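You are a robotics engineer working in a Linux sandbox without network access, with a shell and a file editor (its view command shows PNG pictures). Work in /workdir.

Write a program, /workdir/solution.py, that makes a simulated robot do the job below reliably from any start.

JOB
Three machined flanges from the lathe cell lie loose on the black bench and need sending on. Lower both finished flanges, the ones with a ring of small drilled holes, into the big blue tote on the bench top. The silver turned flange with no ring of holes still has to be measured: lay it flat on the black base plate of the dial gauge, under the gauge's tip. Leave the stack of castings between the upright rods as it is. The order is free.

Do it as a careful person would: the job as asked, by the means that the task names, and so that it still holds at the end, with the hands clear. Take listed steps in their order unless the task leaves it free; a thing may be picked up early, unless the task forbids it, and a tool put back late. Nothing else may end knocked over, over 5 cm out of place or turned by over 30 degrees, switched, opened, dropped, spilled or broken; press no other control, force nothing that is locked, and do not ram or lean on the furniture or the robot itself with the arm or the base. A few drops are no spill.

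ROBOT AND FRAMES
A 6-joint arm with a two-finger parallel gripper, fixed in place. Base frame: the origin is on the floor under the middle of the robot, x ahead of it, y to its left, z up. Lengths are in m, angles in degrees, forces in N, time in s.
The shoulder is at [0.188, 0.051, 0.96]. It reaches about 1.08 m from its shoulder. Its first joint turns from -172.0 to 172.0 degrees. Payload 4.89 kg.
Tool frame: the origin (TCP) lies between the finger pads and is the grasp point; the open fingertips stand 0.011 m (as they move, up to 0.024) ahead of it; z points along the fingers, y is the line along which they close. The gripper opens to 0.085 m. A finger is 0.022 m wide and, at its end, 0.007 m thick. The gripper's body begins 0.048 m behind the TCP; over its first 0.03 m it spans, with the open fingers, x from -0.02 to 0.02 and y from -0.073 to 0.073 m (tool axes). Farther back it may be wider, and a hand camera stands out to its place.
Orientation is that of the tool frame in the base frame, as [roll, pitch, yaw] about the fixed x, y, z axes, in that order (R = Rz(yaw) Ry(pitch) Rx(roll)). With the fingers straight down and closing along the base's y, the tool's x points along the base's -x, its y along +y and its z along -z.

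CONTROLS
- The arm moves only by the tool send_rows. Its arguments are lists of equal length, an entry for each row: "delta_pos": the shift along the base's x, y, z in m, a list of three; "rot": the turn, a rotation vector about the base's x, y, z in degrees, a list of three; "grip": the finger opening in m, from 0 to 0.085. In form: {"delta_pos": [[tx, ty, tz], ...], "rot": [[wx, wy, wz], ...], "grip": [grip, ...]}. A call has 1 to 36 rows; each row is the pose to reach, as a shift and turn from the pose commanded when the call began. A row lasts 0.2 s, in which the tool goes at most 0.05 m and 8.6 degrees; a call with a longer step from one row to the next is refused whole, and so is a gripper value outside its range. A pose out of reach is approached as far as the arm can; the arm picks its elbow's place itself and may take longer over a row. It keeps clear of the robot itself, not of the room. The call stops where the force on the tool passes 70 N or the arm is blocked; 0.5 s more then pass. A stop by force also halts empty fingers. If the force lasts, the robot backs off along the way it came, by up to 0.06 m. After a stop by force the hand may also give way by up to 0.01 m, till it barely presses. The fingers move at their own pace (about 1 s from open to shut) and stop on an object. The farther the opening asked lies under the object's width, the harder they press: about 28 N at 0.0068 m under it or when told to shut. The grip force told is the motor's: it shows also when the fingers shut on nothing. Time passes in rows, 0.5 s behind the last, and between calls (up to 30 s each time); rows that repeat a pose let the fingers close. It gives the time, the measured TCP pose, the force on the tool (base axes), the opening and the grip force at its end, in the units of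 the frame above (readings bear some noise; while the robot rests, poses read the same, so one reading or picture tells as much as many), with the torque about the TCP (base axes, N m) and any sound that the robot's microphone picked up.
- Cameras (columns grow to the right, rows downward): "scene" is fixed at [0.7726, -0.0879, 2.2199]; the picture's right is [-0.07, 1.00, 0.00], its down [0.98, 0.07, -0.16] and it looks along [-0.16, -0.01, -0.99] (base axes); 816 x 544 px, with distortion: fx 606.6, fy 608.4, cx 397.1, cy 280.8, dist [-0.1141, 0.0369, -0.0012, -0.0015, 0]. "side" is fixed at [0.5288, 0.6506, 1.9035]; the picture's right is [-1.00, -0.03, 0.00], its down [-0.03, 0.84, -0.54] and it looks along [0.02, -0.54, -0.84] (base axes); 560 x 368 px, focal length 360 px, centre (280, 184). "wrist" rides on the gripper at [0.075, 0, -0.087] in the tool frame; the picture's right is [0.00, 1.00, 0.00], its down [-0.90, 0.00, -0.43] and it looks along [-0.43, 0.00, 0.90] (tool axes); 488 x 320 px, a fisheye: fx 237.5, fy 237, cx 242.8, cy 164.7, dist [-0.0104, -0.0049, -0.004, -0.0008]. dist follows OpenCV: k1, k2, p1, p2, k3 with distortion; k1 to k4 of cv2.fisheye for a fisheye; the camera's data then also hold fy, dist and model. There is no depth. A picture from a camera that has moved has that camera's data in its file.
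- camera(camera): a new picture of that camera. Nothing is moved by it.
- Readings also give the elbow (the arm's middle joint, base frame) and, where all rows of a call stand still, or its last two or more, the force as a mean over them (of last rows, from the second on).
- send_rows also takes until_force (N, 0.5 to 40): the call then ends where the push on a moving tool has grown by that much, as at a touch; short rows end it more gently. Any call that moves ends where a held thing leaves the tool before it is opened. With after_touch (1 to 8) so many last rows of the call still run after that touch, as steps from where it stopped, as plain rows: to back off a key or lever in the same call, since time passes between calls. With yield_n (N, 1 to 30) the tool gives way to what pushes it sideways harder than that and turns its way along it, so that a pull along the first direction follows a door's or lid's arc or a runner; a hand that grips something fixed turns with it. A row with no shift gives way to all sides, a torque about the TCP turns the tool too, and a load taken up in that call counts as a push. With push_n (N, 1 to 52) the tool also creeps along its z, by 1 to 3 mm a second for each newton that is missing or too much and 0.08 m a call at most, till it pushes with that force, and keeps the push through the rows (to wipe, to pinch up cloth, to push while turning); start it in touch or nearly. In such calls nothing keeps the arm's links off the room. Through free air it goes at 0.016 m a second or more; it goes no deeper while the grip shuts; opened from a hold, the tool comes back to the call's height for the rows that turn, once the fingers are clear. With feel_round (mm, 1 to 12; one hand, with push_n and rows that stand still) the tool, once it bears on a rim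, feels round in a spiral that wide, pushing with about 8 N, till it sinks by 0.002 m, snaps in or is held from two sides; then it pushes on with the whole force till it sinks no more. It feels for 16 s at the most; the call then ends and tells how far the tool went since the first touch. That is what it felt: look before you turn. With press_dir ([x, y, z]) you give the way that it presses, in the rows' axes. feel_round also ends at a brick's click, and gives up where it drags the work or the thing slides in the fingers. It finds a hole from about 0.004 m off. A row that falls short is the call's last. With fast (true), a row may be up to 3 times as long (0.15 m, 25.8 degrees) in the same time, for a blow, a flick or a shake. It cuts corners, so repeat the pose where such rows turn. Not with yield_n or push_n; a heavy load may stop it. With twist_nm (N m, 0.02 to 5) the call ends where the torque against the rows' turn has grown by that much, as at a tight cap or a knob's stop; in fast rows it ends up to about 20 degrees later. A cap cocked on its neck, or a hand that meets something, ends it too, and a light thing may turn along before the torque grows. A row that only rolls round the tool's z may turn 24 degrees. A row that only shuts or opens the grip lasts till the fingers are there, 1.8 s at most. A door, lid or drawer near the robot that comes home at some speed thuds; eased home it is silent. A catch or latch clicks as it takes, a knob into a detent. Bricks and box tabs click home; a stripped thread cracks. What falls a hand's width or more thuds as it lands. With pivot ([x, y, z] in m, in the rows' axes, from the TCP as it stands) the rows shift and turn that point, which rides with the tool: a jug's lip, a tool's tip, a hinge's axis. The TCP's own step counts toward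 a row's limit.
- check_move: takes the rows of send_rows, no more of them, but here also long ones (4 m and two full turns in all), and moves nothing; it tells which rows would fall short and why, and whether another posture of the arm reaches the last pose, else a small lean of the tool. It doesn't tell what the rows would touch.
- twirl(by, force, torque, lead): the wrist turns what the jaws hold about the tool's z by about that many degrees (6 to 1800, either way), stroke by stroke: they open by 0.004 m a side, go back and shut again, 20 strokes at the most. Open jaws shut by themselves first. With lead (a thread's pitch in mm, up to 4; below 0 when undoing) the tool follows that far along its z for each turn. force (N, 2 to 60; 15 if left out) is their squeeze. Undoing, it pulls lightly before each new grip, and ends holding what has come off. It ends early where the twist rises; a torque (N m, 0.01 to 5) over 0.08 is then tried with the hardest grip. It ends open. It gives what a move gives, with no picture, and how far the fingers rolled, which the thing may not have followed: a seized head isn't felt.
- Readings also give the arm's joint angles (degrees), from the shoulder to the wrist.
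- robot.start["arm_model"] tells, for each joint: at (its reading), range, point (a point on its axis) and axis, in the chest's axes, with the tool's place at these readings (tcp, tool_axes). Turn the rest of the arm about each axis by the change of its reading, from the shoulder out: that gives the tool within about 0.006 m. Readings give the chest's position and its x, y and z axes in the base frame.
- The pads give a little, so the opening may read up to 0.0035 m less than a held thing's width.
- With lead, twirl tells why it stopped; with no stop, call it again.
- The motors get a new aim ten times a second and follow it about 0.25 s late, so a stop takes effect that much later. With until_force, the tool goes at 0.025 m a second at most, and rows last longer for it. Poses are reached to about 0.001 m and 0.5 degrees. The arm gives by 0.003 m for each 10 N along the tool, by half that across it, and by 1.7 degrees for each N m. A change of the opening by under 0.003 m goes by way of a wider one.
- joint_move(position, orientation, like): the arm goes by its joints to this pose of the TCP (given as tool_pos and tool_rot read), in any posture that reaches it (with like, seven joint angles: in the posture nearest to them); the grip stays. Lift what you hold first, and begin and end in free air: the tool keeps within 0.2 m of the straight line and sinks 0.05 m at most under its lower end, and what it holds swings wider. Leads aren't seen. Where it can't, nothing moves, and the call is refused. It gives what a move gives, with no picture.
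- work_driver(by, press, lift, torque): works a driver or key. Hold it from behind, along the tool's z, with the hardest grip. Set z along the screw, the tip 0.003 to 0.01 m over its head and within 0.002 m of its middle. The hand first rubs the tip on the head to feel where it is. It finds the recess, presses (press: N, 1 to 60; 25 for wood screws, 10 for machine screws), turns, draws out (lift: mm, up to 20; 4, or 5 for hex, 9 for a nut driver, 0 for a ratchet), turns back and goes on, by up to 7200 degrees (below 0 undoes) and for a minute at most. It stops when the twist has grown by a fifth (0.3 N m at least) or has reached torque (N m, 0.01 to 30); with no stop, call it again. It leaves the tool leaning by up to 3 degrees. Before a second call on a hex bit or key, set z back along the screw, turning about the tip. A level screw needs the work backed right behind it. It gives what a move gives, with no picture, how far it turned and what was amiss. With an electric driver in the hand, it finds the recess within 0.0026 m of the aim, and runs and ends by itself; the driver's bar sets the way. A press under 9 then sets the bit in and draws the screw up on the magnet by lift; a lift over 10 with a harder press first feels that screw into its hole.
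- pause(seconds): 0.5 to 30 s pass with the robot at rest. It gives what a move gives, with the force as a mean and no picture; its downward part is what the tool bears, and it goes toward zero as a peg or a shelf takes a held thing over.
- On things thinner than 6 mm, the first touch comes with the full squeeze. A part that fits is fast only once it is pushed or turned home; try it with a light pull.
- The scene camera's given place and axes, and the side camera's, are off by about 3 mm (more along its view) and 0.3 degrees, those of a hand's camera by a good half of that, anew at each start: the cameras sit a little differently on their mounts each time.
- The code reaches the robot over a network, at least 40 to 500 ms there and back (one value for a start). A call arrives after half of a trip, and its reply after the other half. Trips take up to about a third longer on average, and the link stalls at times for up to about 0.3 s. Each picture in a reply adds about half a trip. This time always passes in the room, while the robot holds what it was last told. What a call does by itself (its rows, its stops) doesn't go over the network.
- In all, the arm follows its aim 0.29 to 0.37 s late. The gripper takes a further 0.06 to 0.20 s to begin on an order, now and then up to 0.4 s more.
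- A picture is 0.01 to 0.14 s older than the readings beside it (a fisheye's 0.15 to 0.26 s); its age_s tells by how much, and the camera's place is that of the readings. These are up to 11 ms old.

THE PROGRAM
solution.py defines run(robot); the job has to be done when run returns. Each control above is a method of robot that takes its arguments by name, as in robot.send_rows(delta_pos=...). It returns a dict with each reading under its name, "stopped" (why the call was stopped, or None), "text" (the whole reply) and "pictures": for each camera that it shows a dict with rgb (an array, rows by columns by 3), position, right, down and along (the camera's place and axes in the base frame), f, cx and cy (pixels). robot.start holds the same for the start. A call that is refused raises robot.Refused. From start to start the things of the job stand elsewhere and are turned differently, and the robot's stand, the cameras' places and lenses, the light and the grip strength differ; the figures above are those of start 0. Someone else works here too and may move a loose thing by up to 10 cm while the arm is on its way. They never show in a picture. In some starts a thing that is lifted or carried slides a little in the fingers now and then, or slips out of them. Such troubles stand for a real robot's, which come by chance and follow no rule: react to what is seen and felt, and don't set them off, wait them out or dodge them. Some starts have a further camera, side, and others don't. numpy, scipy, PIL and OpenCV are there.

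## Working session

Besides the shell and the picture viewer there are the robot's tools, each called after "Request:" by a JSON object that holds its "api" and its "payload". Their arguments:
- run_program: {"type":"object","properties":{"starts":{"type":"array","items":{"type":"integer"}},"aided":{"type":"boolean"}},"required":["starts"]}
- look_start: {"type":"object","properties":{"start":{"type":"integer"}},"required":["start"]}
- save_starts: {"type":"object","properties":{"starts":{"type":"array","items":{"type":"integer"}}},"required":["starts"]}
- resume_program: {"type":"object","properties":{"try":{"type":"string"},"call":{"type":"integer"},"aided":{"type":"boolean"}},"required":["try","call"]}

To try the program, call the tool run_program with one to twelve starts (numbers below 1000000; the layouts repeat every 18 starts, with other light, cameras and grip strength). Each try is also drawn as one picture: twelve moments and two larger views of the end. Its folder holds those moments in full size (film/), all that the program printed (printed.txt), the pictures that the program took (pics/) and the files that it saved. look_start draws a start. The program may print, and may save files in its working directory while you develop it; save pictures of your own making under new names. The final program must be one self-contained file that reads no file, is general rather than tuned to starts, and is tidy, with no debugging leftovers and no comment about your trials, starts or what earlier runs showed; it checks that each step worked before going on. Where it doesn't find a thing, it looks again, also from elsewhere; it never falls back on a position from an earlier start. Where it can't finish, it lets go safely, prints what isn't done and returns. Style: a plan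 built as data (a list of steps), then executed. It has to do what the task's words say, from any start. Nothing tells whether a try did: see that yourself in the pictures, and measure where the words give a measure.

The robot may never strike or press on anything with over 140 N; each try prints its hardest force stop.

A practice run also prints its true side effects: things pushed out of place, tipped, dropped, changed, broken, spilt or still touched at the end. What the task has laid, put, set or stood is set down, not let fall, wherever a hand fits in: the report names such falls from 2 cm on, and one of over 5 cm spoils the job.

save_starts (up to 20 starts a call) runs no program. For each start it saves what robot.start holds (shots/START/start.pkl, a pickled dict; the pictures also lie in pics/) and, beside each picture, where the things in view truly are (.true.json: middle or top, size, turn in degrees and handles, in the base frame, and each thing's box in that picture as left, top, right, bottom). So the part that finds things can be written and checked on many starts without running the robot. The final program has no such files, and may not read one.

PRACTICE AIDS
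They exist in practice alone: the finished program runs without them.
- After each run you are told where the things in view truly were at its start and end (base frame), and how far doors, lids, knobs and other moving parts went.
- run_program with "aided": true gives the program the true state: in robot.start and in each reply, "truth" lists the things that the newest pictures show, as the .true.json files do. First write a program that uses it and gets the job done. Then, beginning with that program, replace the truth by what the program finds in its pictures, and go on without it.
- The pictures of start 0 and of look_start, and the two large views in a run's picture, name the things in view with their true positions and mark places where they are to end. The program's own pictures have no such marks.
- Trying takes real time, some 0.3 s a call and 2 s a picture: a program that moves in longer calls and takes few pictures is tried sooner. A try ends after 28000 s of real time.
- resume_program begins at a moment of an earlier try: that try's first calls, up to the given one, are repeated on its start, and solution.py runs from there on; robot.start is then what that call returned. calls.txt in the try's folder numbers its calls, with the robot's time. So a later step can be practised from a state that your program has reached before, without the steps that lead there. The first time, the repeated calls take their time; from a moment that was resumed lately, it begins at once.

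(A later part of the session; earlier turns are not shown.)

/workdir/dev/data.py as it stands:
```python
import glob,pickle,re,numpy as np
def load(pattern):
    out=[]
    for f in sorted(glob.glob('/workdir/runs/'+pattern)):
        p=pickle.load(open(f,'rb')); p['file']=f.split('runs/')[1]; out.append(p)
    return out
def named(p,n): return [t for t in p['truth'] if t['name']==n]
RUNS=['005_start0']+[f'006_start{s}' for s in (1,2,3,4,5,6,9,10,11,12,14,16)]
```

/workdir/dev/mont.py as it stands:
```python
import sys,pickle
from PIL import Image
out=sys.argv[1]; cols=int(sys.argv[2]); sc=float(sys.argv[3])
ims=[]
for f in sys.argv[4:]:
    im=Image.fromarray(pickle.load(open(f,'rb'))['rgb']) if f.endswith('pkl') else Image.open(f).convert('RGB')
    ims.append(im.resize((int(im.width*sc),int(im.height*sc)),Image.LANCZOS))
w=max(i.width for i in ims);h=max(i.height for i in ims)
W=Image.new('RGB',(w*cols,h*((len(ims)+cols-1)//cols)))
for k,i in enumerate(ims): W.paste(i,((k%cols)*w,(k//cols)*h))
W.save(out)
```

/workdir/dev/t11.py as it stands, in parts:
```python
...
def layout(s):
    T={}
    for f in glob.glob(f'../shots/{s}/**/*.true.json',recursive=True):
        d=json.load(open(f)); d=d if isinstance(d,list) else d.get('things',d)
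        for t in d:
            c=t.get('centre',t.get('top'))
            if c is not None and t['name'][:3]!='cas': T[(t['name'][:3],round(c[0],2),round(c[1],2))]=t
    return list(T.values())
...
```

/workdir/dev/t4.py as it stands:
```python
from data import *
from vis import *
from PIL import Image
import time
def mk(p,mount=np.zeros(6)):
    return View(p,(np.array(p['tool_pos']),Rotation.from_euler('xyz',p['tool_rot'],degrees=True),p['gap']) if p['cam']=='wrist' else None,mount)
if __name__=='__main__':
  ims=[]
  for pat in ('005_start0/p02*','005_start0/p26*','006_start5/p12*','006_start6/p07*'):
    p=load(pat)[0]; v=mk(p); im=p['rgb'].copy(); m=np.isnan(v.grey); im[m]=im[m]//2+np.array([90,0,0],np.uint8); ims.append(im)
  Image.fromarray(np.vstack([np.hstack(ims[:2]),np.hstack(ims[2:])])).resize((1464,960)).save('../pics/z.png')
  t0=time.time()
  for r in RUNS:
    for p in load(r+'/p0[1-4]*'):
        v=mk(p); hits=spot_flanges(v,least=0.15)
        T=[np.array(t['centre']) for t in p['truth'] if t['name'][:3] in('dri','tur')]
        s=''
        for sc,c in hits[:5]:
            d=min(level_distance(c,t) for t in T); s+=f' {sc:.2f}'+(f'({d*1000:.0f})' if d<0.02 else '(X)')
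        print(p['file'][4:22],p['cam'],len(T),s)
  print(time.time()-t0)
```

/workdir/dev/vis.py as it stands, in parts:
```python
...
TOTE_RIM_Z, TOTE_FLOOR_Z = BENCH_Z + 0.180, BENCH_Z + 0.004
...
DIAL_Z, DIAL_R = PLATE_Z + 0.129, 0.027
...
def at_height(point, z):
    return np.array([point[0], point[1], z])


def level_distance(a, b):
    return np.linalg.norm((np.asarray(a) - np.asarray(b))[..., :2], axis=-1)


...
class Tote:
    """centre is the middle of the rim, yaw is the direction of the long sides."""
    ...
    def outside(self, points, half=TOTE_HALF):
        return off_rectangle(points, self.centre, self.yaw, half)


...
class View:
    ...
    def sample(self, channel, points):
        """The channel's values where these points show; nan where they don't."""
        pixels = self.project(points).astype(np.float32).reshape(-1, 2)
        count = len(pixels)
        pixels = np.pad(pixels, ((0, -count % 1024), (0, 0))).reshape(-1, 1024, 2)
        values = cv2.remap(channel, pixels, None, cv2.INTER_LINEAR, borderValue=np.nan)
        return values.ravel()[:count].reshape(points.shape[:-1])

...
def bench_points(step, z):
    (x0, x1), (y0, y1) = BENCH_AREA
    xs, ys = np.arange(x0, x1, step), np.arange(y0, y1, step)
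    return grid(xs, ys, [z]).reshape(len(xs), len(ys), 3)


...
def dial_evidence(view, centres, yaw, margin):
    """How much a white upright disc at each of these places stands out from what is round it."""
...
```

Request:
{"api": "run_program", "payload": {"starts": [101,102,103,104,105,106,107,109,112,113,115,116]}}

```text
start 101: the program ran to its end; ended at 532 s after 234 calls; force stops 0; side effects: none; picture: runs/008_start101/film.png
truly, at the start (base frame, m): drilled flange middle [0.58, -0.135, 0.866], turned -90.0 degrees; finished parts box middle [0.697, 0.232, 0.94], turned 97.0 degrees; drilled flange middle [0.58, -0.32, 0.866], turned -90.0 degrees; turned flange middle [0.632, -0.63, 0.866], turned -82.0 degrees; gauge table top [0.875, -0.15, 0.89], turned -90.0 degrees
truly, at the end (base frame, m): drilled flange middle [0.742, 0.148, 0.87], turned -93.0 degrees; finished parts box middle [0.697, 0.232, 0.94], turned 97.0 degrees; drilled flange middle [0.651, 0.316, 0.87], turned -155.0 degrees; turned flange middle [0.877, -0.152, 0.906], turned -83.0 degrees; gauge table top [0.875, -0.15, 0.89], turned -90.0 degrees; gauge plunger middle [0.947, -0.15, 1.054], slid to 0.002 (shut 0.0, open 0.018); gauge needle middle [0.933, -0.159, 1.021], turned to 71.0 degrees (shut -5.0, open 660.0); dial gauge middle [0.905, -0.15, 0.98], turned -90.0 degrees; cast flange middle [0.91, -0.465, 1.089], turned 44.0 degrees; cast flange middle [0.91, -0.466, 1.063], turned -23.0 degrees; cast flange middle [0.91, -0.465, 1.115], turned 90.0 degrees; cast flange middle [0.91, -0.465, 1.037], turned -90.0 degrees; cast flange middle [0.91, -0.466, 1.141], turned 157.0 degrees; cast flange middle [0.909, -0.465, 1.011], turned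 -136.0 degrees; cast flange middle [0.91, -0.465, 1.167], turned -136.0 degrees; cast flange middle [0.91, -0.466, 0.985], turned 157.0 degrees
truly, parts that move: gauge plunger slides from 0 (shut) to 18 (open) mm: -0 at the start, -0 to 5.2 on the way, 2 at the end; gauge needle turns from -5 (shut) to 660 (open) degrees: -0 at the start, -0 to 71 on the way, 71 at the end
Could not carry a drilled flange into the tote: the flange slipped out of the fingers.
Could not lift a drilled flange: the flange slipped out of the fingers.
Could not carry a drilled flange into the tote: the flange slipped out of the fingers.
Done.

start 102: the program ran to its end; ended at 452 s after 218 calls; force stops 0; side effects: none; picture: runs/008_start102/film.png
truly, at the start (base frame, m): drilled flange middle [0.543, -0.108, 0.866], turned 132.0 degrees; finished parts box middle [0.554, 0.284, 0.94], turned 72.0 degrees; drilled flange middle [0.499, -0.343, 0.866], turned -93.0 degrees; turned flange middle [0.572, -0.624, 0.866], turned 9.0 degrees; gauge table top [0.825, -0.15, 0.89], turned -90.0 degrees
truly, at the end (base frame, m): drilled flange middle [0.49, 0.213, 0.87], turned 121.0 degrees; finished parts box middle [0.554, 0.284, 0.94], turned 72.0 degrees; drilled flange middle [0.616, 0.354, 0.87], turned 20.0 degrees; turned flange middle [0.827, -0.152, 0.906], turned 8.0 degrees; gauge table top [0.825, -0.15, 0.89], turned -90.0 degrees; gauge plunger middle [0.897, -0.15, 1.054], slid to 0.002 (shut 0.0, open 0.018); gauge needle middle [0.883, -0.159, 1.021], turned to 71.0 degrees (shut -5.0, open 660.0); dial gauge middle [0.855, -0.15, 0.98], turned -90.0 degrees; cast flange middle [0.86, -0.465, 1.089], turned 44.0 degrees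; cast flange middle [0.86, -0.466, 1.063], turned -23.0 degrees; cast flange middle [0.86, -0.465, 1.115], turned 90.0 degrees; cast flange middle [0.86, -0.465, 1.037], turned -90.0 degrees; cast flange middle [0.86, -0.466, 1.141], turned 157.0 degrees; cast flange middle [0.859, -0.465, 1.011], turned -136.0 degrees; cast flange middle [0.86, -0.465, 1.167], turned -136.0 degrees; cast flange middle [0.86, -0.466, 0.985], turned 157.0 degrees
truly, parts that move: gauge plunger slides from 0 (shut) to 18 (open) mm: -0 at the start, -0 to 5 on the way, 2 at the end; gauge needle turns from -5 (shut) to 660 (open) degrees: -0 at the start, -0 to 71 on the way, 71 at the end; parts scale tare button slides from 0 (shut) to 2 (open) mm: -0 at the start, -0 to -0 on the way, -0 at the end
Could not carry the plain flange to the gauge: the flange slipped out of the fingers.
Could not lift the plain flange: the flange slipped out of the fingers.
Could not carry the plain flange to the gauge: the flange slipped out of the fingers.
Done.

start 103: the program ran to its end; ended at 301 s after 143 calls; force stops 0; side effects: none; picture: runs/008_start103/film.png
truly, at the start (base frame, m): drilled flange middle [0.615, -0.073, 0.866], turned 97.0 degrees; finished parts box middle [0.669, 0.253, 0.94], turned -92.0 degrees; drilled flange middle [0.601, -0.299, 0.866], turned 103.0 degrees; turned flange middle [0.7, -0.548, 0.866], turned 6.0 degrees; gauge table top [0.875, -0.1, 0.89], turned -90.0 degrees
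truly, at the end (base frame, m): drilled flange middle [0.709, 0.339, 0.87], turned 82.0 degrees; finished parts box middle [0.669, 0.253, 0.94], turned -92.0 degrees; drilled flange middle [0.627, 0.169, 0.87], turned 99.0 degrees; turned flange middle [0.876, -0.102, 0.906], turned 6.0 degrees; gauge table top [0.875, -0.1, 0.89], turned -90.0 degrees; gauge plunger middle [0.947, -0.1, 1.054], slid to 0.002 (shut 0.0, open 0.018); gauge needle middle [0.933, -0.109, 1.021], turned to 71.0 degrees (shut -5.0, open 660.0); dial gauge middle [0.905, -0.1, 0.98], turned -90.0 degrees; cast flange middle [0.91, -0.415, 1.089], turned 44.0 degrees; cast flange middle [0.91, -0.415, 1.115], turned 90.0 degrees; cast flange middle [0.91, -0.416, 1.063], turned -23.0 degrees; cast flange middle [0.91, -0.415, 1.037], turned -90.0 degrees; cast flange middle [0.91, -0.416, 1.141], turned 157.0 degrees; cast flange middle [0.909, -0.415, 1.011], turned -136.0 degrees; cast flange middle [0.91, -0.415, 1.167], turned -136.0 degrees; cast flange middle [0.91, -0.416, 0.985], turned 157.0 degrees
truly, parts that move: gauge plunger slides from 0 (shut) to 18 (open) mm: -0 at the start, -0 to 4.7 on the way, 2 at the end; gauge needle turns from -5 (shut) to 660 (open) degrees: -0 at the start, -0 to 71 on the way, 71 at the end
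Done.

start 104: the program ran to its end; ended at 280 s after 130 calls; force stops 0; side effects: none; picture: runs/008_start104/film.png
truly, at the start (base frame, m): drilled flange middle [0.63, -0.135, 0.866], turned -90.0 degrees; finished parts box middle [0.61, 0.152, 0.94], turned -90.0 degrees; drilled flange middle [0.588, -0.355, 0.866], turned -84.0 degrees; turned flange middle [0.67, -0.58, 0.866], turned 91.0 degrees; gauge table top [0.925, -0.15, 0.89], turned -90.0 degrees
truly, at the end (base frame, m): drilled flange middle [0.65, 0.237, 0.87], turned -103.0 degrees; finished parts box middle [0.61, 0.152, 0.94], turned -90.0 degrees; drilled flange middle [0.575, 0.064, 0.87], turned -94.0 degrees; turned flange middle [0.924, -0.156, 0.906], turned 96.0 degrees; gauge table top [0.925, -0.15, 0.89], turned -90.0 degrees; gauge plunger middle [0.997, -0.15, 1.054], slid to 0.002 (shut 0.0, open 0.018); gauge needle middle [0.983, -0.159, 1.021], turned to 71.0 degrees (shut -5.0, open 660.0); dial gauge middle [0.955, -0.15, 0.98], turned -90.0 degrees; cast flange middle [0.96, -0.465, 1.089], turned 44.0 degrees; cast flange middle [0.96, -0.465, 1.115], turned 90.0 degrees; cast flange middle [0.96, -0.466, 1.063], turned -23.0 degrees; cast flange middle [0.96, -0.465, 1.037], turned -90.0 degrees; cast flange middle [0.96, -0.466, 1.141], turned 157.0 degrees; cast flange middle [0.959, -0.465, 1.011], turned -136.0 degrees; cast flange middle [0.96, -0.465, 1.167], turned -136.0 degrees; cast flange middle [0.96, -0.466, 0.985], turned 157.0 degrees
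truly, parts that move: gauge plunger slides from 0 (shut) to 18 (open) mm: -0 at the start, -0 to 4.1 on the way, 2 at the end; gauge needle turns from -5 (shut) to 660 (open) degrees: -0 at the start, -0 to 71 on the way, 71 at the end
Done.

start 105: the program ran to its end; ended at 540 s after 262 calls; force stops 0; side effects: none; picture: runs/008_start105/film.png
truly, at the start (base frame, m): drilled flange middle [0.612, -0.147, 0.866], turned -174.0 degrees; finished parts box middle [0.649, 0.137, 0.94], turned 3.0 degrees; drilled flange middle [0.554, -0.375, 0.866], turned 165.0 degrees; turned flange middle [0.688, -0.618, 0.866], turned -11.0 degrees; gauge table top [0.875, -0.2, 0.89], turned -90.0 degrees
truly, at the end (base frame, m): drilled flange middle [0.564, 0.095, 0.87], turned 178.0 degrees; finished parts box middle [0.649, 0.137, 0.94], turned 3.0 degrees; drilled flange middle [0.734, 0.179, 0.87], turned -76.0 degrees; turned flange middle [0.877, -0.201, 0.906], turned -7.0 degrees; gauge table top [0.875, -0.2, 0.89], turned -90.0 degrees; gauge plunger middle [0.947, -0.2, 1.054], slid to 0.002 (shut 0.0, open 0.018); gauge needle middle [0.933, -0.209, 1.021], turned to 71.0 degrees (shut -5.0, open 660.0); dial gauge middle [0.905, -0.2, 0.98], turned -90.0 degrees; cast flange middle [0.91, -0.515, 1.089], turned 44.0 degrees; cast flange middle [0.91, -0.515, 1.115], turned 90.0 degrees; cast flange middle [0.91, -0.516, 1.063], turned -23.0 degrees; cast flange middle [0.91, -0.515, 1.037], turned -90.0 degrees; cast flange middle [0.91, -0.516, 1.141], turned 157.0 degrees; cast flange middle [0.91, -0.515, 1.011], turned -136.0 degrees; cast flange middle [0.91, -0.515, 1.167], turned -136.0 degrees; cast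 flange middle [0.911, -0.516, 0.985], turned 157.0 degrees
truly, parts that move: gauge plunger slides from 0 (shut) to 18 (open) mm: -0 at the start, -0 to 4.6 on the way, 2 at the end; gauge needle turns from -5 (shut) to 660 (open) degrees: -0 at the start, -0 to 71 on the way, 71 at the end
Could not carry a drilled flange into the tote: the flange slipped out of the fingers.
Could not lift a drilled flange: the flange slipped out of the fingers.
Could not carry a drilled flange into the tote: the flange slipped out of the fingers.
Could not carry a drilled flange into the tote: the flange slipped out of the fingers.
Done.

start 106: the program ran to its end; ended at 270 s after 130 calls; force stops 0; side effects: none; picture: runs/008_start106/film.png
truly, at the start (base frame, m): drilled flange middle [0.58, -0.135, 0.866], turned -90.0 degrees; finished parts box middle [0.654, 0.242, 0.94], turned 130.0 degrees; drilled flange middle [0.58, -0.32, 0.866], turned -90.0 degrees; turned flange middle [0.544, -0.581, 0.866], turned -122.0 degrees; gauge table top [0.875, -0.15, 0.89], turned -90.0 degrees
truly, at the end (base frame, m): drilled flange middle [0.738, 0.198, 0.87], turned -100.0 degrees; finished parts box middle [0.654, 0.242, 0.94], turned 130.0 degrees; drilled flange middle [0.571, 0.286, 0.87], turned -110.0 degrees; turned flange middle [0.874, -0.153, 0.906], turned -120.0 degrees; gauge table top [0.875, -0.15, 0.89], turned -90.0 degrees; gauge plunger middle [0.947, -0.15, 1.054], slid to 0.002 (shut 0.0, open 0.018); gauge needle middle [0.933, -0.159, 1.021], turned to 71.0 degrees (shut -5.0, open 660.0); dial gauge middle [0.905, -0.15, 0.98], turned -90.0 degrees; cast flange middle [0.91, -0.465, 1.089], turned 44.0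 degrees; cast flange middle [0.91, -0.466, 1.063], turned -23.0 degrees; cast flange middle [0.91, -0.465, 1.115], turned 90.0 degrees; cast flange middle [0.91, -0.465, 1.037], turned -90.0 degrees; cast flange middle [0.91, -0.466, 1.141], turned 157.0 degrees; cast flange middle [0.909, -0.465, 1.011], turned -136.0 degrees; cast flange middle [0.91, -0.465, 1.167], turned -136.0 degrees; cast flange middle [0.91, -0.466, 0.985], turned 157.0 degrees
truly, parts that move: gauge plunger slides from 0 (shut) to 18 (open) mm: -0 at the start, -0 to 6.3 on the way, 2 at the end; gauge needle turns from -5 (shut) to 660 (open) degrees: -0 at the start, -0 to 71 on the way, 71 at the end
Done.

start 107: the program ran to its end; ended at 368 s after 168 calls; force stops 0; side effects: none; picture: runs/008_start107/film.png
truly, at the start (base frame, m): drilled flange middle [0.58, -0.085, 0.866], turned -90.0 degrees; finished parts box middle [0.56, 0.202, 0.94], turned -90.0 degrees; drilled flange middle [0.587, -0.291, 0.866], turned -91.0 degrees; turned flange middle [0.637, -0.536, 0.866], turned -117.0 degrees; gauge table top [0.875, -0.1, 0.89], turned -90.0 degrees
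truly, at the end (base frame, m): drilled flange middle [0.597, 0.296, 0.87], turned -93.0 degrees; finished parts box middle [0.56, 0.202, 0.94], turned -90.0 degrees; drilled flange middle [0.524, 0.115, 0.87], turned -94.0 degrees; turned flange middle [0.874, -0.101, 0.906], turned -125.0 degrees; gauge table top [0.875, -0.1, 0.89], turned -90.0 degrees; gauge plunger middle [0.947, -0.1, 1.054], slid to 0.002 (shut 0.0, open 0.018); gauge needle middle [0.933, -0.109, 1.021], turned to 71.0 degrees (shut -5.0, open 660.0); dial gauge middle [0.905, -0.1, 0.98], turned -90.0 degrees; cast flange middle [0.91, -0.415, 1.089], turned 44.0 degrees; cast flange middle [0.91, -0.416, 1.063], turned -23.0 degrees; cast flange middle [0.91, -0.415, 1.115], turned 90.0 degrees; cast flange middle [0.91, -0.415, 1.037], turned -90.0 degrees; cast flange middle [0.91, -0.416, 1.141], turned 157.0 degrees; cast flange middle [0.909, -0.415, 1.011], turned -136.0 degrees; cast flange middle [0.91, -0.415, 1.167], turned -136.0 degrees; cast flange middle [0.91, -0.416, 0.985], turned 157.0 degrees
truly, parts that move: gauge plunger slides from 0 (shut) to 18 (open) mm: -0 at the start, -0 to 7.6 on the way, 2 at the end; gauge needle turns from -5 (shut) to 660 (open) degrees: -0 at the start, -0 to 71 on the way, 71 at the end
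Could not carry a drilled flange into the tote: the flange slipped out of the fingers.
Done.

start 109: the program ran to its end; ended at 413 s after 202 calls; force stops 0; side effects: none; picture: runs/008_start109/film.png
truly, at the start (base frame, m): drilled flange middle [0.58, -0.185, 0.866], turned -90.0 degrees; finished parts box middle [0.685, 0.169, 0.94], turned 92.0 degrees; drilled flange middle [0.58, -0.37, 0.866], turned -90.0 degrees; turned flange middle [0.634, -0.608, 0.866], turned 126.0 degrees; gauge table top [0.875, -0.2, 0.89], turned -90.0 degrees
truly, at the end (base frame, m): drilled flange middle [0.723, 0.083, 0.87], turned -85.0 degrees; finished parts box middle [0.685, 0.169, 0.94], turned 92.0 degrees; drilled flange middle [0.644, 0.255, 0.87], turned 121.0 degrees; turned flange middle [0.874, -0.202, 0.906], turned 122.0 degrees; gauge table top [0.875, -0.2, 0.89], turned -90.0 degrees; gauge plunger middle [0.947, -0.2, 1.054], slid to 0.002 (shut 0.0, open 0.018); gauge needle middle [0.933, -0.209, 1.021], turned to 71.0 degrees (shut -5.0, open 660.0); dial gauge middle [0.905, -0.2, 0.98], turned -90.0 degrees; cast flange middle [0.91, -0.515, 1.089], turned 44.0 degrees; cast flange middle [0.91, -0.516, 1.063], turned -23.0 degrees; cast flange middle [0.91, -0.515, 1.115], turned 90.0 degrees; cast flange middle [0.91, -0.515, 1.037], turned -90.0 degrees; cast flange middle [0.91, -0.516, 1.141], turned 157.0 degrees; cast flange middle [0.909, -0.515, 1.011], turned -136.0 degrees; cast flange middle [0.91, -0.515, 1.167], turned -136.0 degrees; cast flange middle [0.91, -0.516, 0.985], turned 157.0 degrees
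truly, parts that move: gauge plunger slides from 0 (shut) to 18 (open) mm: -0 at the start, -0 to 7.1 on the way, 2 at the end; gauge needle turns from -5 (shut) to 660 (open) degrees: -0 at the start, -0 to 71 on the way, 71 at the end; parts scale tare button slides from 0 (shut) to 2 (open) mm: -0 at the start, -0 to -0 on the way, -0 at the end
Could not lift a drilled flange: the flange slipped out of the fingers.
Could not lift a drilled flange: the flange slipped out of the fingers.
Done.

start 112: the program ran to its end; ended at 491 s after 230 calls; force stops 0; side effects: none; picture: runs/008_start112/film.png
truly, at the start (base frame, m): drilled flange middle [0.551, -0.135, 0.866], turned 0.0 degrees; finished parts box middle [0.691, 0.153, 0.94], turned 175.0 degrees; drilled flange middle [0.58, -0.332, 0.866], turned -3.0 degrees; turned flange middle [0.659, -0.603, 0.866], turned 96.0 degrees; gauge table top [0.875, -0.15, 0.89], turned -90.0 degrees
truly, at the end (base frame, m): drilled flange middle [0.783, 0.176, 0.87], turned 4.0 degrees; finished parts box middle [0.691, 0.153, 0.94], turned 175.0 degrees; drilled flange middle [0.6, 0.117, 0.87], turned -80.0 degrees; turned flange middle [0.875, -0.15, 0.906], turned 101.0 degrees; gauge table top [0.875, -0.15, 0.89], turned -90.0 degrees; gauge plunger middle [0.947, -0.15, 1.054], slid to 0.002 (shut 0.0, open 0.018); gauge needle middle [0.933, -0.159, 1.021], turned to 71.0 degrees (shut -5.0, open 660.0); dial gauge middle [0.905, -0.15, 0.98], turned -90.0 degrees; cast flange middle [0.91, -0.465, 1.089], turned 44.0 degrees; cast flange middle [0.91, -0.465, 1.115], turned 90.0 degrees; cast flange middle [0.91, -0.466, 1.063], turned -23.0 degrees; cast flange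 middle [0.91, -0.465, 1.037], turned -90.0 degrees; cast flange middle [0.91, -0.466, 1.141], turned 157.0 degrees; cast flange middle [0.909, -0.465, 1.011], turned -136.0 degrees; cast flange middle [0.91, -0.465, 1.167], turned -136.0 degrees; cast flange middle [0.91, -0.466, 0.985], turned 157.0 degrees
truly, parts that move: gauge plunger slides from 0 (shut) to 18 (open) mm: -0 at the start, -0 to 7.6 on the way, 2 at the end; gauge needle turns from -5 (shut) to 660 (open) degrees: -0 at the start, -0 to 71 on the way, 71 at the end
Could not grip the plain flange: the fingers do not get into the flange.
Could not grip the plain flange: the flange is no longer where it lay.
Could not grip the plain flange: the flange is no longer where it lay.
Could not grip the plain flange: the flange is no longer where it lay.
Not done: a drilled flange is not in the tote.

start 113: the program ran to its end; ended at 278 s after 123 calls; force stops 0; side effects: none; picture: runs/008_start113/film.png
truly, at the start (base frame, m): drilled flange middle [0.53, -0.185, 0.866], turned -90.0 degrees; finished parts box middle [0.561, 0.279, 0.94], turned 11.0 degrees; drilled flange middle [0.528, -0.38, 0.866], turned -2.0 degrees; turned flange middle [0.531, -0.657, 0.866], turned -81.0 degrees; gauge table top [0.825, -0.2, 0.89], turned -90.0 degrees
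truly, at the end (base frame, m): drilled flange middle [0.483, 0.226, 0.87], turned -100.0 degrees; finished parts box middle [0.561, 0.279, 0.94], turned 11.0 degrees; drilled flange middle [0.64, 0.33, 0.87], turned 151.0 degrees; turned flange middle [0.827, -0.202, 0.906], turned -75.0 degrees; gauge table top [0.825, -0.2, 0.89], turned -90.0 degrees; gauge plunger middle [0.897, -0.2, 1.054], slid to 0.002 (shut 0.0, open 0.018); gauge needle middle [0.883, -0.209, 1.021], turned to 71.0 degrees (shut -5.0, open 660.0); dial gauge middle [0.855, -0.2, 0.98], turned -90.0 degrees; cast flange middle [0.86, -0.515, 1.089], turned 44.0 degrees; cast flange middle [0.86, -0.515, 1.115], turned 90.0 degrees; cast flange middle [0.86, -0.516, 1.063], turned -23.0 degrees; cast flange middle [0.86, -0.515, 1.037], turned -90.0 degrees; cast flange middle [0.86, -0.516, 1.141], turned 157.0 degrees; cast flange middle [0.859, -0.515, 1.011], turned -136.0 degrees; cast flange middle [0.86, -0.515, 1.167], turned -136.0 degrees; cast flange middle [0.86, -0.516, 0.985], turned 157.0 degrees
truly, parts that move: gauge plunger slides from 0 (shut) to 18 (open) mm: -0 at the start, -0 to 5.4 on the way, 2 at the end; gauge needle turns from -5 (shut) to 660 (open) degrees: -0 at the start, -0 to 71 on the way, 71 at the end; parts scale tare button slides from 0 (shut) to 2 (open) mm: -0 at the start, -0 to -0 on the way, -0 at the end
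Done.

start 115: the program ran to its end; ended at 336 s after 161 calls; force stops 0; side effects: none; picture: runs/008_start115/film.png
truly, at the start (base frame, m): drilled flange middle [0.58, -0.135, 0.866], turned -90.0 degrees; finished parts box middle [0.62, 0.332, 0.94], turned 70.0 degrees; drilled flange middle [0.536, -0.371, 0.866], turned -105.0 degrees; turned flange middle [0.555, -0.609, 0.866], turned 100.0 degrees; gauge table top [0.875, -0.15, 0.89], turned -90.0 degrees
truly, at the end (base frame, m): drilled flange middle [0.623, 0.238, 0.87], turned -80.0 degrees; finished parts box middle [0.62, 0.332, 0.94], turned 70.0 degrees; drilled flange middle [0.616, 0.427, 0.87], turned 75.0 degrees; turned flange middle [0.877, -0.151, 0.906], turned 100.0 degrees; gauge table top [0.875, -0.15, 0.89], turned -90.0 degrees; gauge plunger middle [0.947, -0.15, 1.054], slid to 0.002 (shut 0.0, open 0.018); gauge needle middle [0.933, -0.159, 1.021], turned to 71.0 degrees (shut -5.0, open 660.0); dial gauge middle [0.905, -0.15, 0.98], turned -90.0 degrees; cast flange middle [0.91, -0.465, 1.089], turned 44.0 degrees; cast flange middle [0.91, -0.466, 1.063], turned -23.0 degrees; cast flange middle [0.91, -0.465, 1.115], turned 90.0 degrees; cast flange middle [0.91, -0.465, 1.037], turned -90.0 degrees; cast flange middle [0.91, -0.466, 1.141], turned 157.0 degrees; cast flange middle [0.91, -0.465, 1.011], turned -136.0 degrees; cast flange middle [0.91, -0.465, 1.167], turned -136.0 degrees; cast flange middle [0.911, -0.466, 0.985], turned 157.0 degrees
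truly, parts that move: gauge plunger slides from 0 (shut) to 18 (open) mm: -0 at the start, -0 to 6.3 on the way, 2 at the end; gauge needle turns from -5 (shut) to 660 (open) degrees: -0 at the start, -0 to 71 on the way, 71 at the end; parts scale tare button slides from 0 (shut) to 2 (open) mm: -0 at the start, -0 to -0 on the way, -0 at the end
Could not carry a drilled flange into the tote: the flange slipped out of the fingers.
Done.

start 116: the program ran to its end; ended at 295 s after 135 calls; force stops 0; side effects: none; picture: runs/008_start116/film.png
truly, at the start (base frame, m): drilled flange middle [0.58, -0.135, 0.866], turned -90.0 degrees; finished parts box middle [0.624, 0.278, 0.94], turned -167.0 degrees; drilled flange middle [0.58, -0.32, 0.866], turned -90.0 degrees; turned flange middle [0.518, -0.581, 0.866], turned -93.0 degrees; gauge table top [0.875, -0.15, 0.89], turned -90.0 degrees
truly, at the end (base frame, m): drilled flange middle [0.717, 0.261, 0.87], turned -95.0 degrees; finished parts box middle [0.624, 0.278, 0.94], turned -167.0 degrees; drilled flange middle [0.53, 0.294, 0.87], turned -168.0 degrees; turned flange middle [0.876, -0.151, 0.906], turned -89.0 degrees; gauge table top [0.875, -0.15, 0.89], turned -90.0 degrees; gauge plunger middle [0.947, -0.15, 1.054], slid to 0.002 (shut 0.0, open 0.018); gauge needle middle [0.933, -0.159, 1.021], turned to 71.2 degrees (shut -5.0, open 660.0); dial gauge middle [0.905, -0.15, 0.98], turned -90.0 degrees; cast flange middle [0.91, -0.465, 1.089], turned 44.0 degrees; cast flange middle [0.91, -0.465, 1.115], turned 90.0 degrees; cast flange middle [0.91, -0.466, 1.063], turned -23.0 degrees; cast flange middle [0.91, -0.465, 1.037], turned -90.0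 degrees; cast flange middle [0.91, -0.466, 1.141], turned 157.0 degrees; cast flange middle [0.909, -0.465, 1.011], turned -136.0 degrees; cast flange middle [0.91, -0.465, 1.167], turned -136.0 degrees; cast flange middle [0.91, -0.466, 0.985], turned 157.0 degrees
truly, parts that move: gauge plunger slides from 0 (shut) to 18 (open) mm: -0 at the start, -0 to 4.4 on the way, 2 at the end; gauge needle turns from -5 (shut) to 660 (open) degrees: -0 at the start, -0 to 71.2 on the way, 71.2 at the end
Done.
```

```bash
cd /workdir; grep -n -E "hole_ev|waiting|SETBACK|fit_flange.*88[4-9]\.|pic .*(survey>measure_tote|grip)" runs/008_start112/log.txt | tail -n 75 | cut -c1-130; echo; python3 - <<'EOF'
import re,glob
for f in sorted(glob.glob('/workdir/runs/008_*/log.txt')):
    t=open(f).read()
    h=[float(x) for x in re.findall(r'hole_evidence -> ([\d.]+)',t)]
    print(f[-20:-8],'holes lo',max([x for x in h if x<=0.5]),'hi',min([x for x in h if x>0.5]),'tote',min(re.findall(r'spot_tote -> \(([\d.]+)',t)),'dial',re.findall(r'spot_dial -> \(([\d.]+)',t),'stack',re.findall(r'spot_stack -> \(([\d.]+)',t),'gauge',re.findall(r'fit_gauge -> \(G\(.*? ([\d.]+)\), ([\d.]+)',t),'fit_tote',min(re.findall(r'fit_tote -> .*\), ([\d.]+)\)',t)),'cal',[x[:4] for x in re.findall(r'calibrate_mount -> (\S+)',t)], 'REACH' in t)
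EOF
```

```text
158:#89 pic 37 wrist grip 
159:    fit_flange -> (F([657.6, -607.2, 886.3] t0.3), 0.766) [0.0s]
160:    fit_flange -> (F([657.7, -607.4, 886.2] t0.0), 0.807) [0.0s]
161:    hole_evidence -> 0.010 [0.0s]
163:#91 pic 38 wrist grip>reach_into 
164:    fit_flange -> (F([657.6, -606.5, 885.8] t0.0), 0.806) [0.0s]
170:#96 pic 39 wrist grip 
171:    fit_flange -> (F([657.6, -607.3, 886.0] t0.2), 0.803) [0.0s]
172:    fit_flange -> (F([657.7, -607.4, 886.0] t0.0), 0.812) [0.0s]
173:    hole_evidence -> 0.012 [0.0s]
175:#98 pic 40 wrist grip>reach_into 
176:    fit_flange -> (F([657.5, -606.6, 885.8] t0.0), 0.797) [0.0s]
182:#103 pic 41 wrist grip 
183:    fit_flange -> (F([657.5, -607.0, 886.1] t0.2), 0.808) [0.0s]
184:    fit_flange -> (F([657.6, -607.2, 886.0] t0.0), 0.817) [0.0s]
185:    hole_evidence -> 0.017 [0.0s]
187:#105 pic 42 wrist grip>reach_into 
188:    fit_flange -> (F([657.5, -606.8, 885.8] t0.0), 0.806) [0.0s]
194:#110 pic 43 wrist grip 
195:    fit_flange -> (F([657.5, -607.3, 886.1] t0.2), 0.798) [0.1s]
196:    fit_flange -> (F([657.5, -607.3, 886.0] t0.0), 0.798) [0.0s]
197:    hole_evidence -> 0.007 [0.0s]
199:#112 pic 44 wrist grip>reach_into 
200:    fit_flange -> (F([657.6, -606.7, 886.0] t0.0), 0.801) [0.0s]
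204:SETBACK the fingers do not get into the flange
221:    fit_flange -> (F([662.1, -601.8, 888.2] t1.1), 0.754) [0.0s]
222:    fit_flange -> (F([662.0, -601.6, 887.3] t0.0), 0.792) [0.0s]
223:    hole_evidence -> 0.009 [0.0s]
224:    fit_flange -> (F([654.9, -606.3, 887.2] t0.7), 0.746) [0.0s]
225:    fit_flange -> (F([655.1, -606.3, 887.7] t0.0), 0.783) [0.0s]
226:    hole_evidence -> 0.014 [0.0s]
230:#133 pic 52 wrist survey>measure_tote>look_from 
236:    hole_evidence -> 0.345 [0.0s]
237:    fit_flange -> (F([784.2, 174.6, 884.0] t2.9), 0.792) [0.0s]
238:    hole_evidence -> 0.829 [0.0s]
244:    hole_evidence -> 0.017 [0.0s]
245:    waiting -> (F([604.3, 112.8, 882.0] t16.7), F([658.4, -604.4, 882.6] t0.0)) [0.0s]
249:#142 pic 55 wrist grip 
250:    fit_flange -> (F([598.6, 115.4, 884.6] t0.6), 0.903) [0.0s]
251:    fit_flange -> (F([598.4, 115.6, 884.2] t0.0), 0.958) [0.0s]
252:    hole_evidence -> 1.000 [0.0s]
253:SETBACK the flange is no longer where it lay
266:#154 pic 61 wrist survey>measure_tote>look_from 
272:    hole_evidence -> 0.340 [0.0s]
273:    fit_flange -> (F([784.1, 174.6, 884.2] t2.6), 0.804) [0.0s]
274:    hole_evidence -> 0.844 [0.0s]
280:    hole_evidence -> 0.015 [0.0s]
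281:    waiting -> (F([604.2, 112.9, 882.0] t16.3), F([658.7, -604.6, 882.3] t0.0)) [0.0s]
285:#163 pic 64 wrist grip 
286:    fit_flange -> (F([598.5, 115.4, 884.5] t0.5), 0.898) [0.0s]
287:    fit_flange -> (F([598.4, 115.5, 884.2] t0.0), 0.912) [0.0s]
288:    hole_evidence -> 1.000 [0.0s]
289:SETBACK the flange is no longer where it lay
302:#175 pic 70 wrist survey>measure_tote>look_from 
308:    hole_evidence -> 0.335 [0.0s]
309:    fit_flange -> (F([783.7, 174.5, 884.1] t3.0), 0.800) [0.0s]
310:    hole_evidence -> 0.844 [0.0s]
316:    hole_evidence -> 0.021 [0.0s]
317:    waiting -> (F([658.6, -604.5, 882.3] t0.0), F([603.9, 112.7, 882.0] t16.2)) [0.0s]
321:#184 pic 73 wrist grip 
324:    hole_evidence -> 0.014 [0.0s]
326:#186 pic 74 wrist grip>reach_into 
330:#189 pic 75 wrist grip>reach_into 
367:    hole_evidence -> 0.084 [0.0s]
372:#212 pic 84 wrist grip 
373:    fit_flange -> (F([598.8, 115.1, 884.5] t0.5), 0.898) [0.0s]
374:    fit_flange -> (F([598.7, 115.3, 884.3] t0.0), 0.907) [0.0s]
375:    hole_evidence -> 1.000 [0.0s]
376:SETBACK the flange is no longer where it lay
389:#224 pic 90 wrist survey>measure_tote>look_from 
395:    hole_evidence -> 0.455 [0.0s]
396:    fit_flange -> (F([783.9, 174.5, 884.1] t2.9), 0.787) [0.0s]
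397:    hole_evidence -> 0.789 [0.0s]
403:    hole_evidence -> 0.015 [0.0s]
404:    waiting -> () [0.0s]

008_start101 holes lo 0.201 hi 1.0 tote 0.320 dial ['0.910'] stack ['0.761'] gauge [('180.0', '0.900')] fit_tote 0.800 cal ['[0.0'] False
008_start102 holes lo 0.205 hi 1.0 tote 0.481 dial ['0.854'] stack ['0.710'] gauge [('180.8', '0.887')] fit_tote 0.833 cal ['[0.0'] False
008_start103 holes lo 0.15 hi 1.0 tote 0.511 dial ['0.406', '0.668'] stack ['0.713'] gauge [('181.0', '0.765')] fit_tote 0.833 cal ['[0.0'] False
008_start104 holes lo 0.091 hi 0.949 tote 0.600 dial ['0.641'] stack ['0.676'] gauge [('180.8', '0.765')] fit_tote 0.783 cal ['None', 'None'] False
008_start105 holes lo 0.2 hi 1.0 tote 0.551 dial ['0.767'] stack ['0.833'] gauge [('180.0', '0.919')] fit_tote 0.800 cal ['[0.0'] False
008_start106 holes lo 0.095 hi 1.0 tote 0.637 dial ['0.802'] stack ['0.775'] gauge [('181.0', '0.786')] fit_tote 0.833 cal ['[0.0'] False
008_start107 holes lo 0.061 hi 0.837 tote 0.509 dial ['0.621'] stack ['0.722'] gauge [('181.0', '0.859')] fit_tote 0.800 cal ['[-0.'] False
008_start109 holes lo 0.045 hi 0.945 tote 0.212 dial ['0.950'] stack ['0.801'] gauge [('180.5', '0.845')] fit_tote 0.800 cal ['[0.0'] False
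008_start112 holes lo 0.455 hi 0.789 tote 0.398 dial ['0.701'] stack ['0.677'] gauge [('179.9', '0.837')] fit_tote 0.650 cal ['None', '[-0.'] False
008_start113 holes lo 0.164 hi 1.0 tote 0.388 dial ['0.738'] stack ['0.810'] gauge [('180.8', '0.861')] fit_tote 0.700 cal ['[-0.'] False
008_start115 holes lo 0.2 hi 1.0 tote 0.480 dial ['0.709'] stack ['0.822'] gauge [('181.0', '0.815')] fit_tote 0.783 cal ['[0.0'] False
008_start116 holes lo 0.205 hi 1.0 tote 0.478 dial ['0.703'] stack ['0.672'] gauge [('181.0', '0.849')] fit_tote 0.683 cal ['None', 'None'] False
```

```bash
cd /workdir; for s in 104 112 116; do grep -B14 -m1 "calibrate_mount" runs/008_start$s/log.txt | grep -E "pic|fit_fl|calib" | cut -c1-120; done; grep -B8 "spot_tote -> (0.2" runs/008_start109/log.txt | grep -E "pic|spot" | cut -c1-100;  python3 dev/mont.py pics/a.png 4 0.8 runs/008_start104/p00{6,7}.pkl runs/008_start116/p00{6,7}.pkl runs/008_start112/p00{6,7}.pkl runs/008_start112/p0{52,55}.pkl runs/008_start103/p00{1,2,3}.pkl runs/008_start112/p038.pkl
```

```text
#9 pic 5 side survey 
#10 24.2 survey>calibrate>look_at>look_from>travel n19 [0.6327, -0.108, 1.2505] [179.9, 0.0, 86.6] e[-1.2, 0.1, 0.4] F[-
#11 27.0 survey>calibrate>look_at>look_from>travel n10 [0.6345, -0.108, 1.0897] [179.9, 0.0, 86.7] e[0.6, 0.1, -0.3] F[-
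#12 pic 6 wrist survey>calibrate>look_at>look_from 
#13 33.1 survey>calibrate>look_at>look_from>travel n25 [0.6203, -0.1656, 1.0903] [-179.9, 0.0, -114.1] e[0.3, -0.1, 0.3]
#14 pic 7 wrist survey>calibrate>look_at>look_from 
    fit_flange -> (F([626.6, -135.5, 882.9] t0.5), 0.896) [0.1s]
    fit_flange -> (F([626.3, -135.4, 883.2] t0.0), 0.896) [0.0s]
    fit_flange -> (F([631.8, -135.0, 883.7] t2.9), 0.838) [0.0s]
    calibrate_mount -> None [0.1s]
#9 pic 5 side survey 
#10 25.6 survey>calibrate>look_at>look_from>travel n19 [0.5508, -0.1014, 1.251] [179.9, -0.1, 84.7] e[0.1, 0.7, -0.9] F[
#11 28.4 survey>calibrate>look_at>look_from>travel n10 [0.5495, -0.1034, 1.09] [179.9, -0.2, 84.7] e[-1.2, -1.3, 0.0] F[
#12 pic 6 wrist survey>calibrate>look_at>look_from 
#13 34.5 survey>calibrate>look_at>look_from>travel n26 [0.536, -0.1584, 1.0899] [-179.9, -0.1, -115.1] e[0.7, 0.8, -0.1]
#14 pic 7 wrist survey>calibrate>look_at>look_from 
    fit_flange -> (F([551.9, -132.5, 885.8] t1.6), 0.942) [0.0s]
    fit_flange -> (F([552.3, -133.0, 886.9] t0.0), 0.925) [0.0s]
    fit_flange -> (F([549.1, -140.0, 885.3] t2.1), 0.808) [0.0s]
    calibrate_mount -> None [0.1s]
#9 pic 5 side survey 
#10 25.5 survey>calibrate>look_at>look_from>travel n19 [0.5769, -0.1042, 1.2505] [180.0, 0.3, 85.0] e[0.4, 1.9, 0.4] F[-
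#11 28.2 survey>calibrate>look_at>look_from>travel n10 [0.5751, -0.1075, 1.0898] [179.9, -0.1, 85.0] e[-1.4, -1.4, -0.2]
#12 pic 6 wrist survey>calibrate>look_at>look_from 
#13 34.5 survey>calibrate>look_at>look_from>travel n26 [0.5621, -0.1626, 1.0899] [179.8, -0.1, -114.7] e[0.7, 0.6, -0.1]
#14 pic 7 wrist survey>calibrate>look_at>look_from 
    fit_flange -> (F([578.7, -134.5, 884.2] t0.2), 0.979) [0.0s]
    fit_flange -> (F([578.8, -134.5, 884.1] t0.0), 0.979) [0.0s]
    fit_flange -> (F([579.1, -137.4, 882.8] t2.0), 0.779) [0.0s]
    calibrate_mount -> None [0.1s]
#174 pic 71 wrist survey>look_from 
#176 pic 72 wrist survey>look_from 
#178 pic 73 wrist survey>look_from 
#179 pic 74 scene survey 
#180 pic 75 side survey 
    spot_tote -> (0.212, T([680.0, 165.0] -87.0)) [0.7s]
```

View /workdir/pics/a.png

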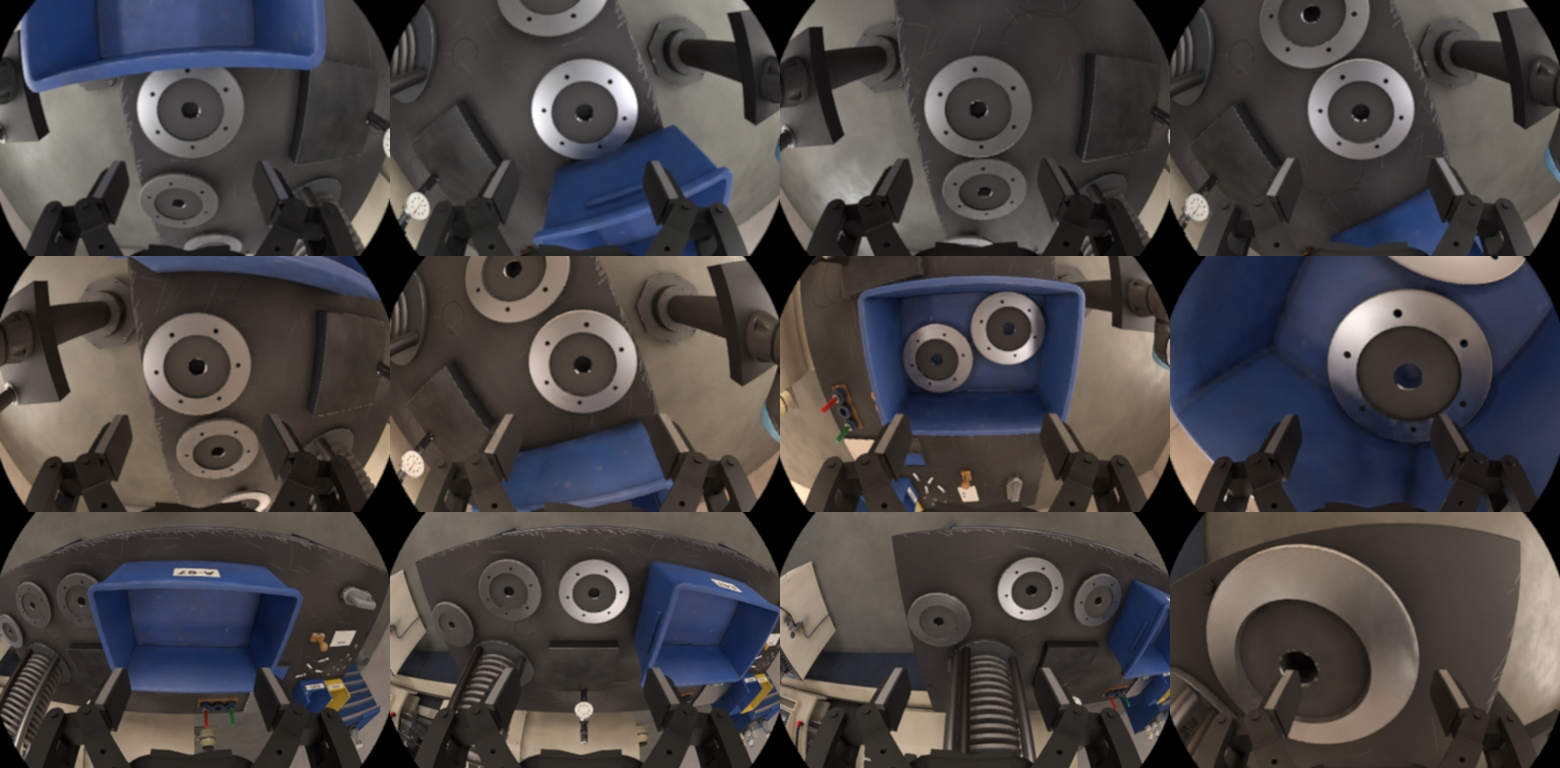

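```bash
cd /workdir/dev; cat > t12.py <<'EOF'
from t4 import *
import re,os,json
def surveys(run):
    """groups of picture numbers for each first sweep"""
    out=[];cur=[]
    for l in open(run+'/log.txt'):
        m=re.match(r'#\d+ pic (\d+) (\w+) (\S+)',l)
        if m and m[3] in('survey>look_from','survey'): cur.append(int(m[1]))
        elif 'spot_tote' in l:
            if 4<=len(cur)<=5: out.append(cur)
            cur=[]
    return out
def pic(run,n): return pickle.load(open(f'{run}/p{n:03d}.pkl','rb'))
from t11 import layout
RUNS2=sorted(glob.glob('/workdir/runs/00[78]_*'))
def truth(run):
    L=layout(int(run.split('start')[1])%18)
    return np.array([t for t in L if t['name'][:3]=='gau'][0]['top']),[t for t in L if t['name'][:3]=='fin'][0]
if __name__=='__main__':
  for run in RUNS2:
    g,T=truth(run); S=surveys(run); V=[mk(pic(run,n)) for n in S[0]]
    dial=at_height(g+[0.06,0,0],DIAL_Z)
    pts=bench_points(0.006,DIAL_Z); E=np.array([dial_evidence(v,pts,180.,0.012) for v in V])
    near=level_distance(pts,dial)<0.012; far=level_distance(pts,dial)>0.08
    ev=np.sort(E[:,0],0); top2=ev[-2:].mean(0); k=np.unravel_index(np.where(far,top2,0).argmax(),far.shape)
    tote=Tote(at_height(T['centre'],TOTE_RIM_Z),T['yaw']); P=bench_points(0.01,TOTE_RIM_Z); ins=tote.outside(P)<-0.01
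    print(run[-8:],'dial',[round(e[0][near].max(),2).item() for e in E],'false',E[:,0][:,k[0],k[1]].round(2),(pts[k]-dial)[:2].round(2),'| blue in',[np.nanpercentile(v.sample(v.blue,P[ins]),30).round(2).item() for v in V],'med',[np.nanmedian(v.blue).round(2).item() for v in V])
EOF
python3 t12.py 2>&1 | grep -v Warn | sed -E 's/([0-9]\.[0-9]{2})[0-9]+/\1/g'
```

```text
7_start0 dial [0.25, 1.0, 0.0, 0.87, 0.89] false [0.54 0.69 0.   0.   0.  ] [-0.08  0.78] | blue in [0.40, 0.43, 0.46, 0.37, 0.40] med [-0.01, -0.02, -0.03, -0.05, -0.02]
7_start2 dial [0.0, 0.97, 0.0, 0.68, 0.56] false [0.04 0.43 0.   0.73 0.01] [-0.42  0.08] | blue in [0.40, 0.43, 0.49, 0.40, 0.40] med [-0.0, -0.00, -0.01, -0.00, -0.01]
7_start3 dial [0.0, 1.0, 0.0, 0.85, 0.97] false [0.55 0.59 0.   0.   0.  ] [-0.1   0.77] | blue in [0.40, 0.40, 0.34, 0.37, 0.37] med [-0.00, -0.01, -0.02, -0.05, -0.07]
7_start6 dial [0.0, 1.0, 0.0, 0.89, 0.93] false [0.   0.   0.55 0.39 0.01] [-0.35  0.11] | blue in [0.34, 0.34, 0.36, 0.30, 0.36] med [-0.11, -0.11, -0.11, -0.11, -0.10]
start101 dial [0.42, 1.0, 0.0, 0.87, 0.8] false [0.48 0.65 0.   0.   0.  ] [-0.08  0.77] | blue in [0.37, 0.40, 0.43, 0.41, -0.00] med [-0.05, -0.07, -0.07, -0.07, -0.05]
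start102 dial [0.92, 1.0, 0.0, 0.69, 0.93] false [0.02 0.7  0.   0.63 0.  ] [-0.35  0.08] | blue in [0.40, 0.43, 0.44, 0.36, 0.38] med [-0.00, -0.01, -0.02, -0.07, -0.03]
start103 dial [0.0, 1.0, 0.0, 0.22, 0.0] false [0.51 0.3  0.71 0.   0.  ] [-0.07 -0.51] | blue in [0.36, 0.38, 0.40, 0.31, 0.40] med [-0.07, -0.09, -0.10, -0.05, -0.07]
start104 dial [0.0, 0.99, 0.0, 0.94, 0.14] false [0.   0.   0.73 0.09 0.3 ] [-0.41 -0.26] | blue in [0.38, 0.40, 0.41, 0.34, 0.41] med [-0.02, -0.02, -0.03, -0.05, -0.09]
start105 dial [0.42, 1.0, 0.0, 0.74, 0.53] false [0.52 0.65 0.   0.   0.  ] [-0.08  0.79] | blue in [0.38, 0.40, 0.43, 0.37, 0.37] med [-0.00, -0.00, -0.01, -0.10, -0.05]
start106 dial [0.42, 1.0, 0.0, 0.85, 0.48] false [0.57 0.61 0.   0.   0.  ] [-0.1   0.74] | blue in [0.47, 0.47, 0.38, 0.41, 0.44] med [0.07, 0.07, 0.05, -0.00, -0.00]
start107 dial [0.0, 1.0, 0.0, 0.82, 0.25] false [0.54 0.36 0.73 0.   0.  ] [-0.07 -0.51] | blue in [0.37, 0.38, 0.41, 0.36, 0.36] med [-0.01, -0.03, -0.05, -0.09, -0.10]
start109 dial [0.25, 1.0, 0.0, 0.89, 0.91] false [0.   0.61 0.   0.   0.66] [-0.28  0.64] | blue in [0.31, 0.33, 0.38, 0.28, -0.10] med [-0.15, -0.15, -0.15, -0.14, -0.12]
start112 dial [0.42, 0.99, 0.0, 0.87, 0.3] false [0.56 0.51 0.   0.   0.  ] [-0.06 -0.54] | blue in [0.28, 0.31, 0.37, 0.34, 0.34] med [-0.15, -0.15, -0.15, -0.07, -0.12]
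start113 dial [0.92, 0.99, 0.0, 0.82, 0.79] false [0.   0.4  0.55 0.   0.01] [-0.04 -0.59] | blue in [0.36, 0.37, 0.40, 0.30, 0.33] med [-0.07, -0.09, -0.10, -0.11, -0.11]
start115 dial [0.5, 1.0, 0.0, 0.79, 0.93] false [0.   0.6  0.   0.58 0.  ] [-0.37  0.05] | blue in [0.40, 0.44, 0.47, 0.38, 0.37] med [-0.0, -0.00, -0.01, -0.03, -0.07]
start116 dial [0.5, 1.0, 0.0, 0.88, 0.41] false [0.2  0.51 0.   0.5  0.  ] [-0.4   0.08] | blue in [0.37, 0.38, 0.40, 0.36, 0.36] med [-0.03, -0.05, -0.05, -0.05, -0.07]
```

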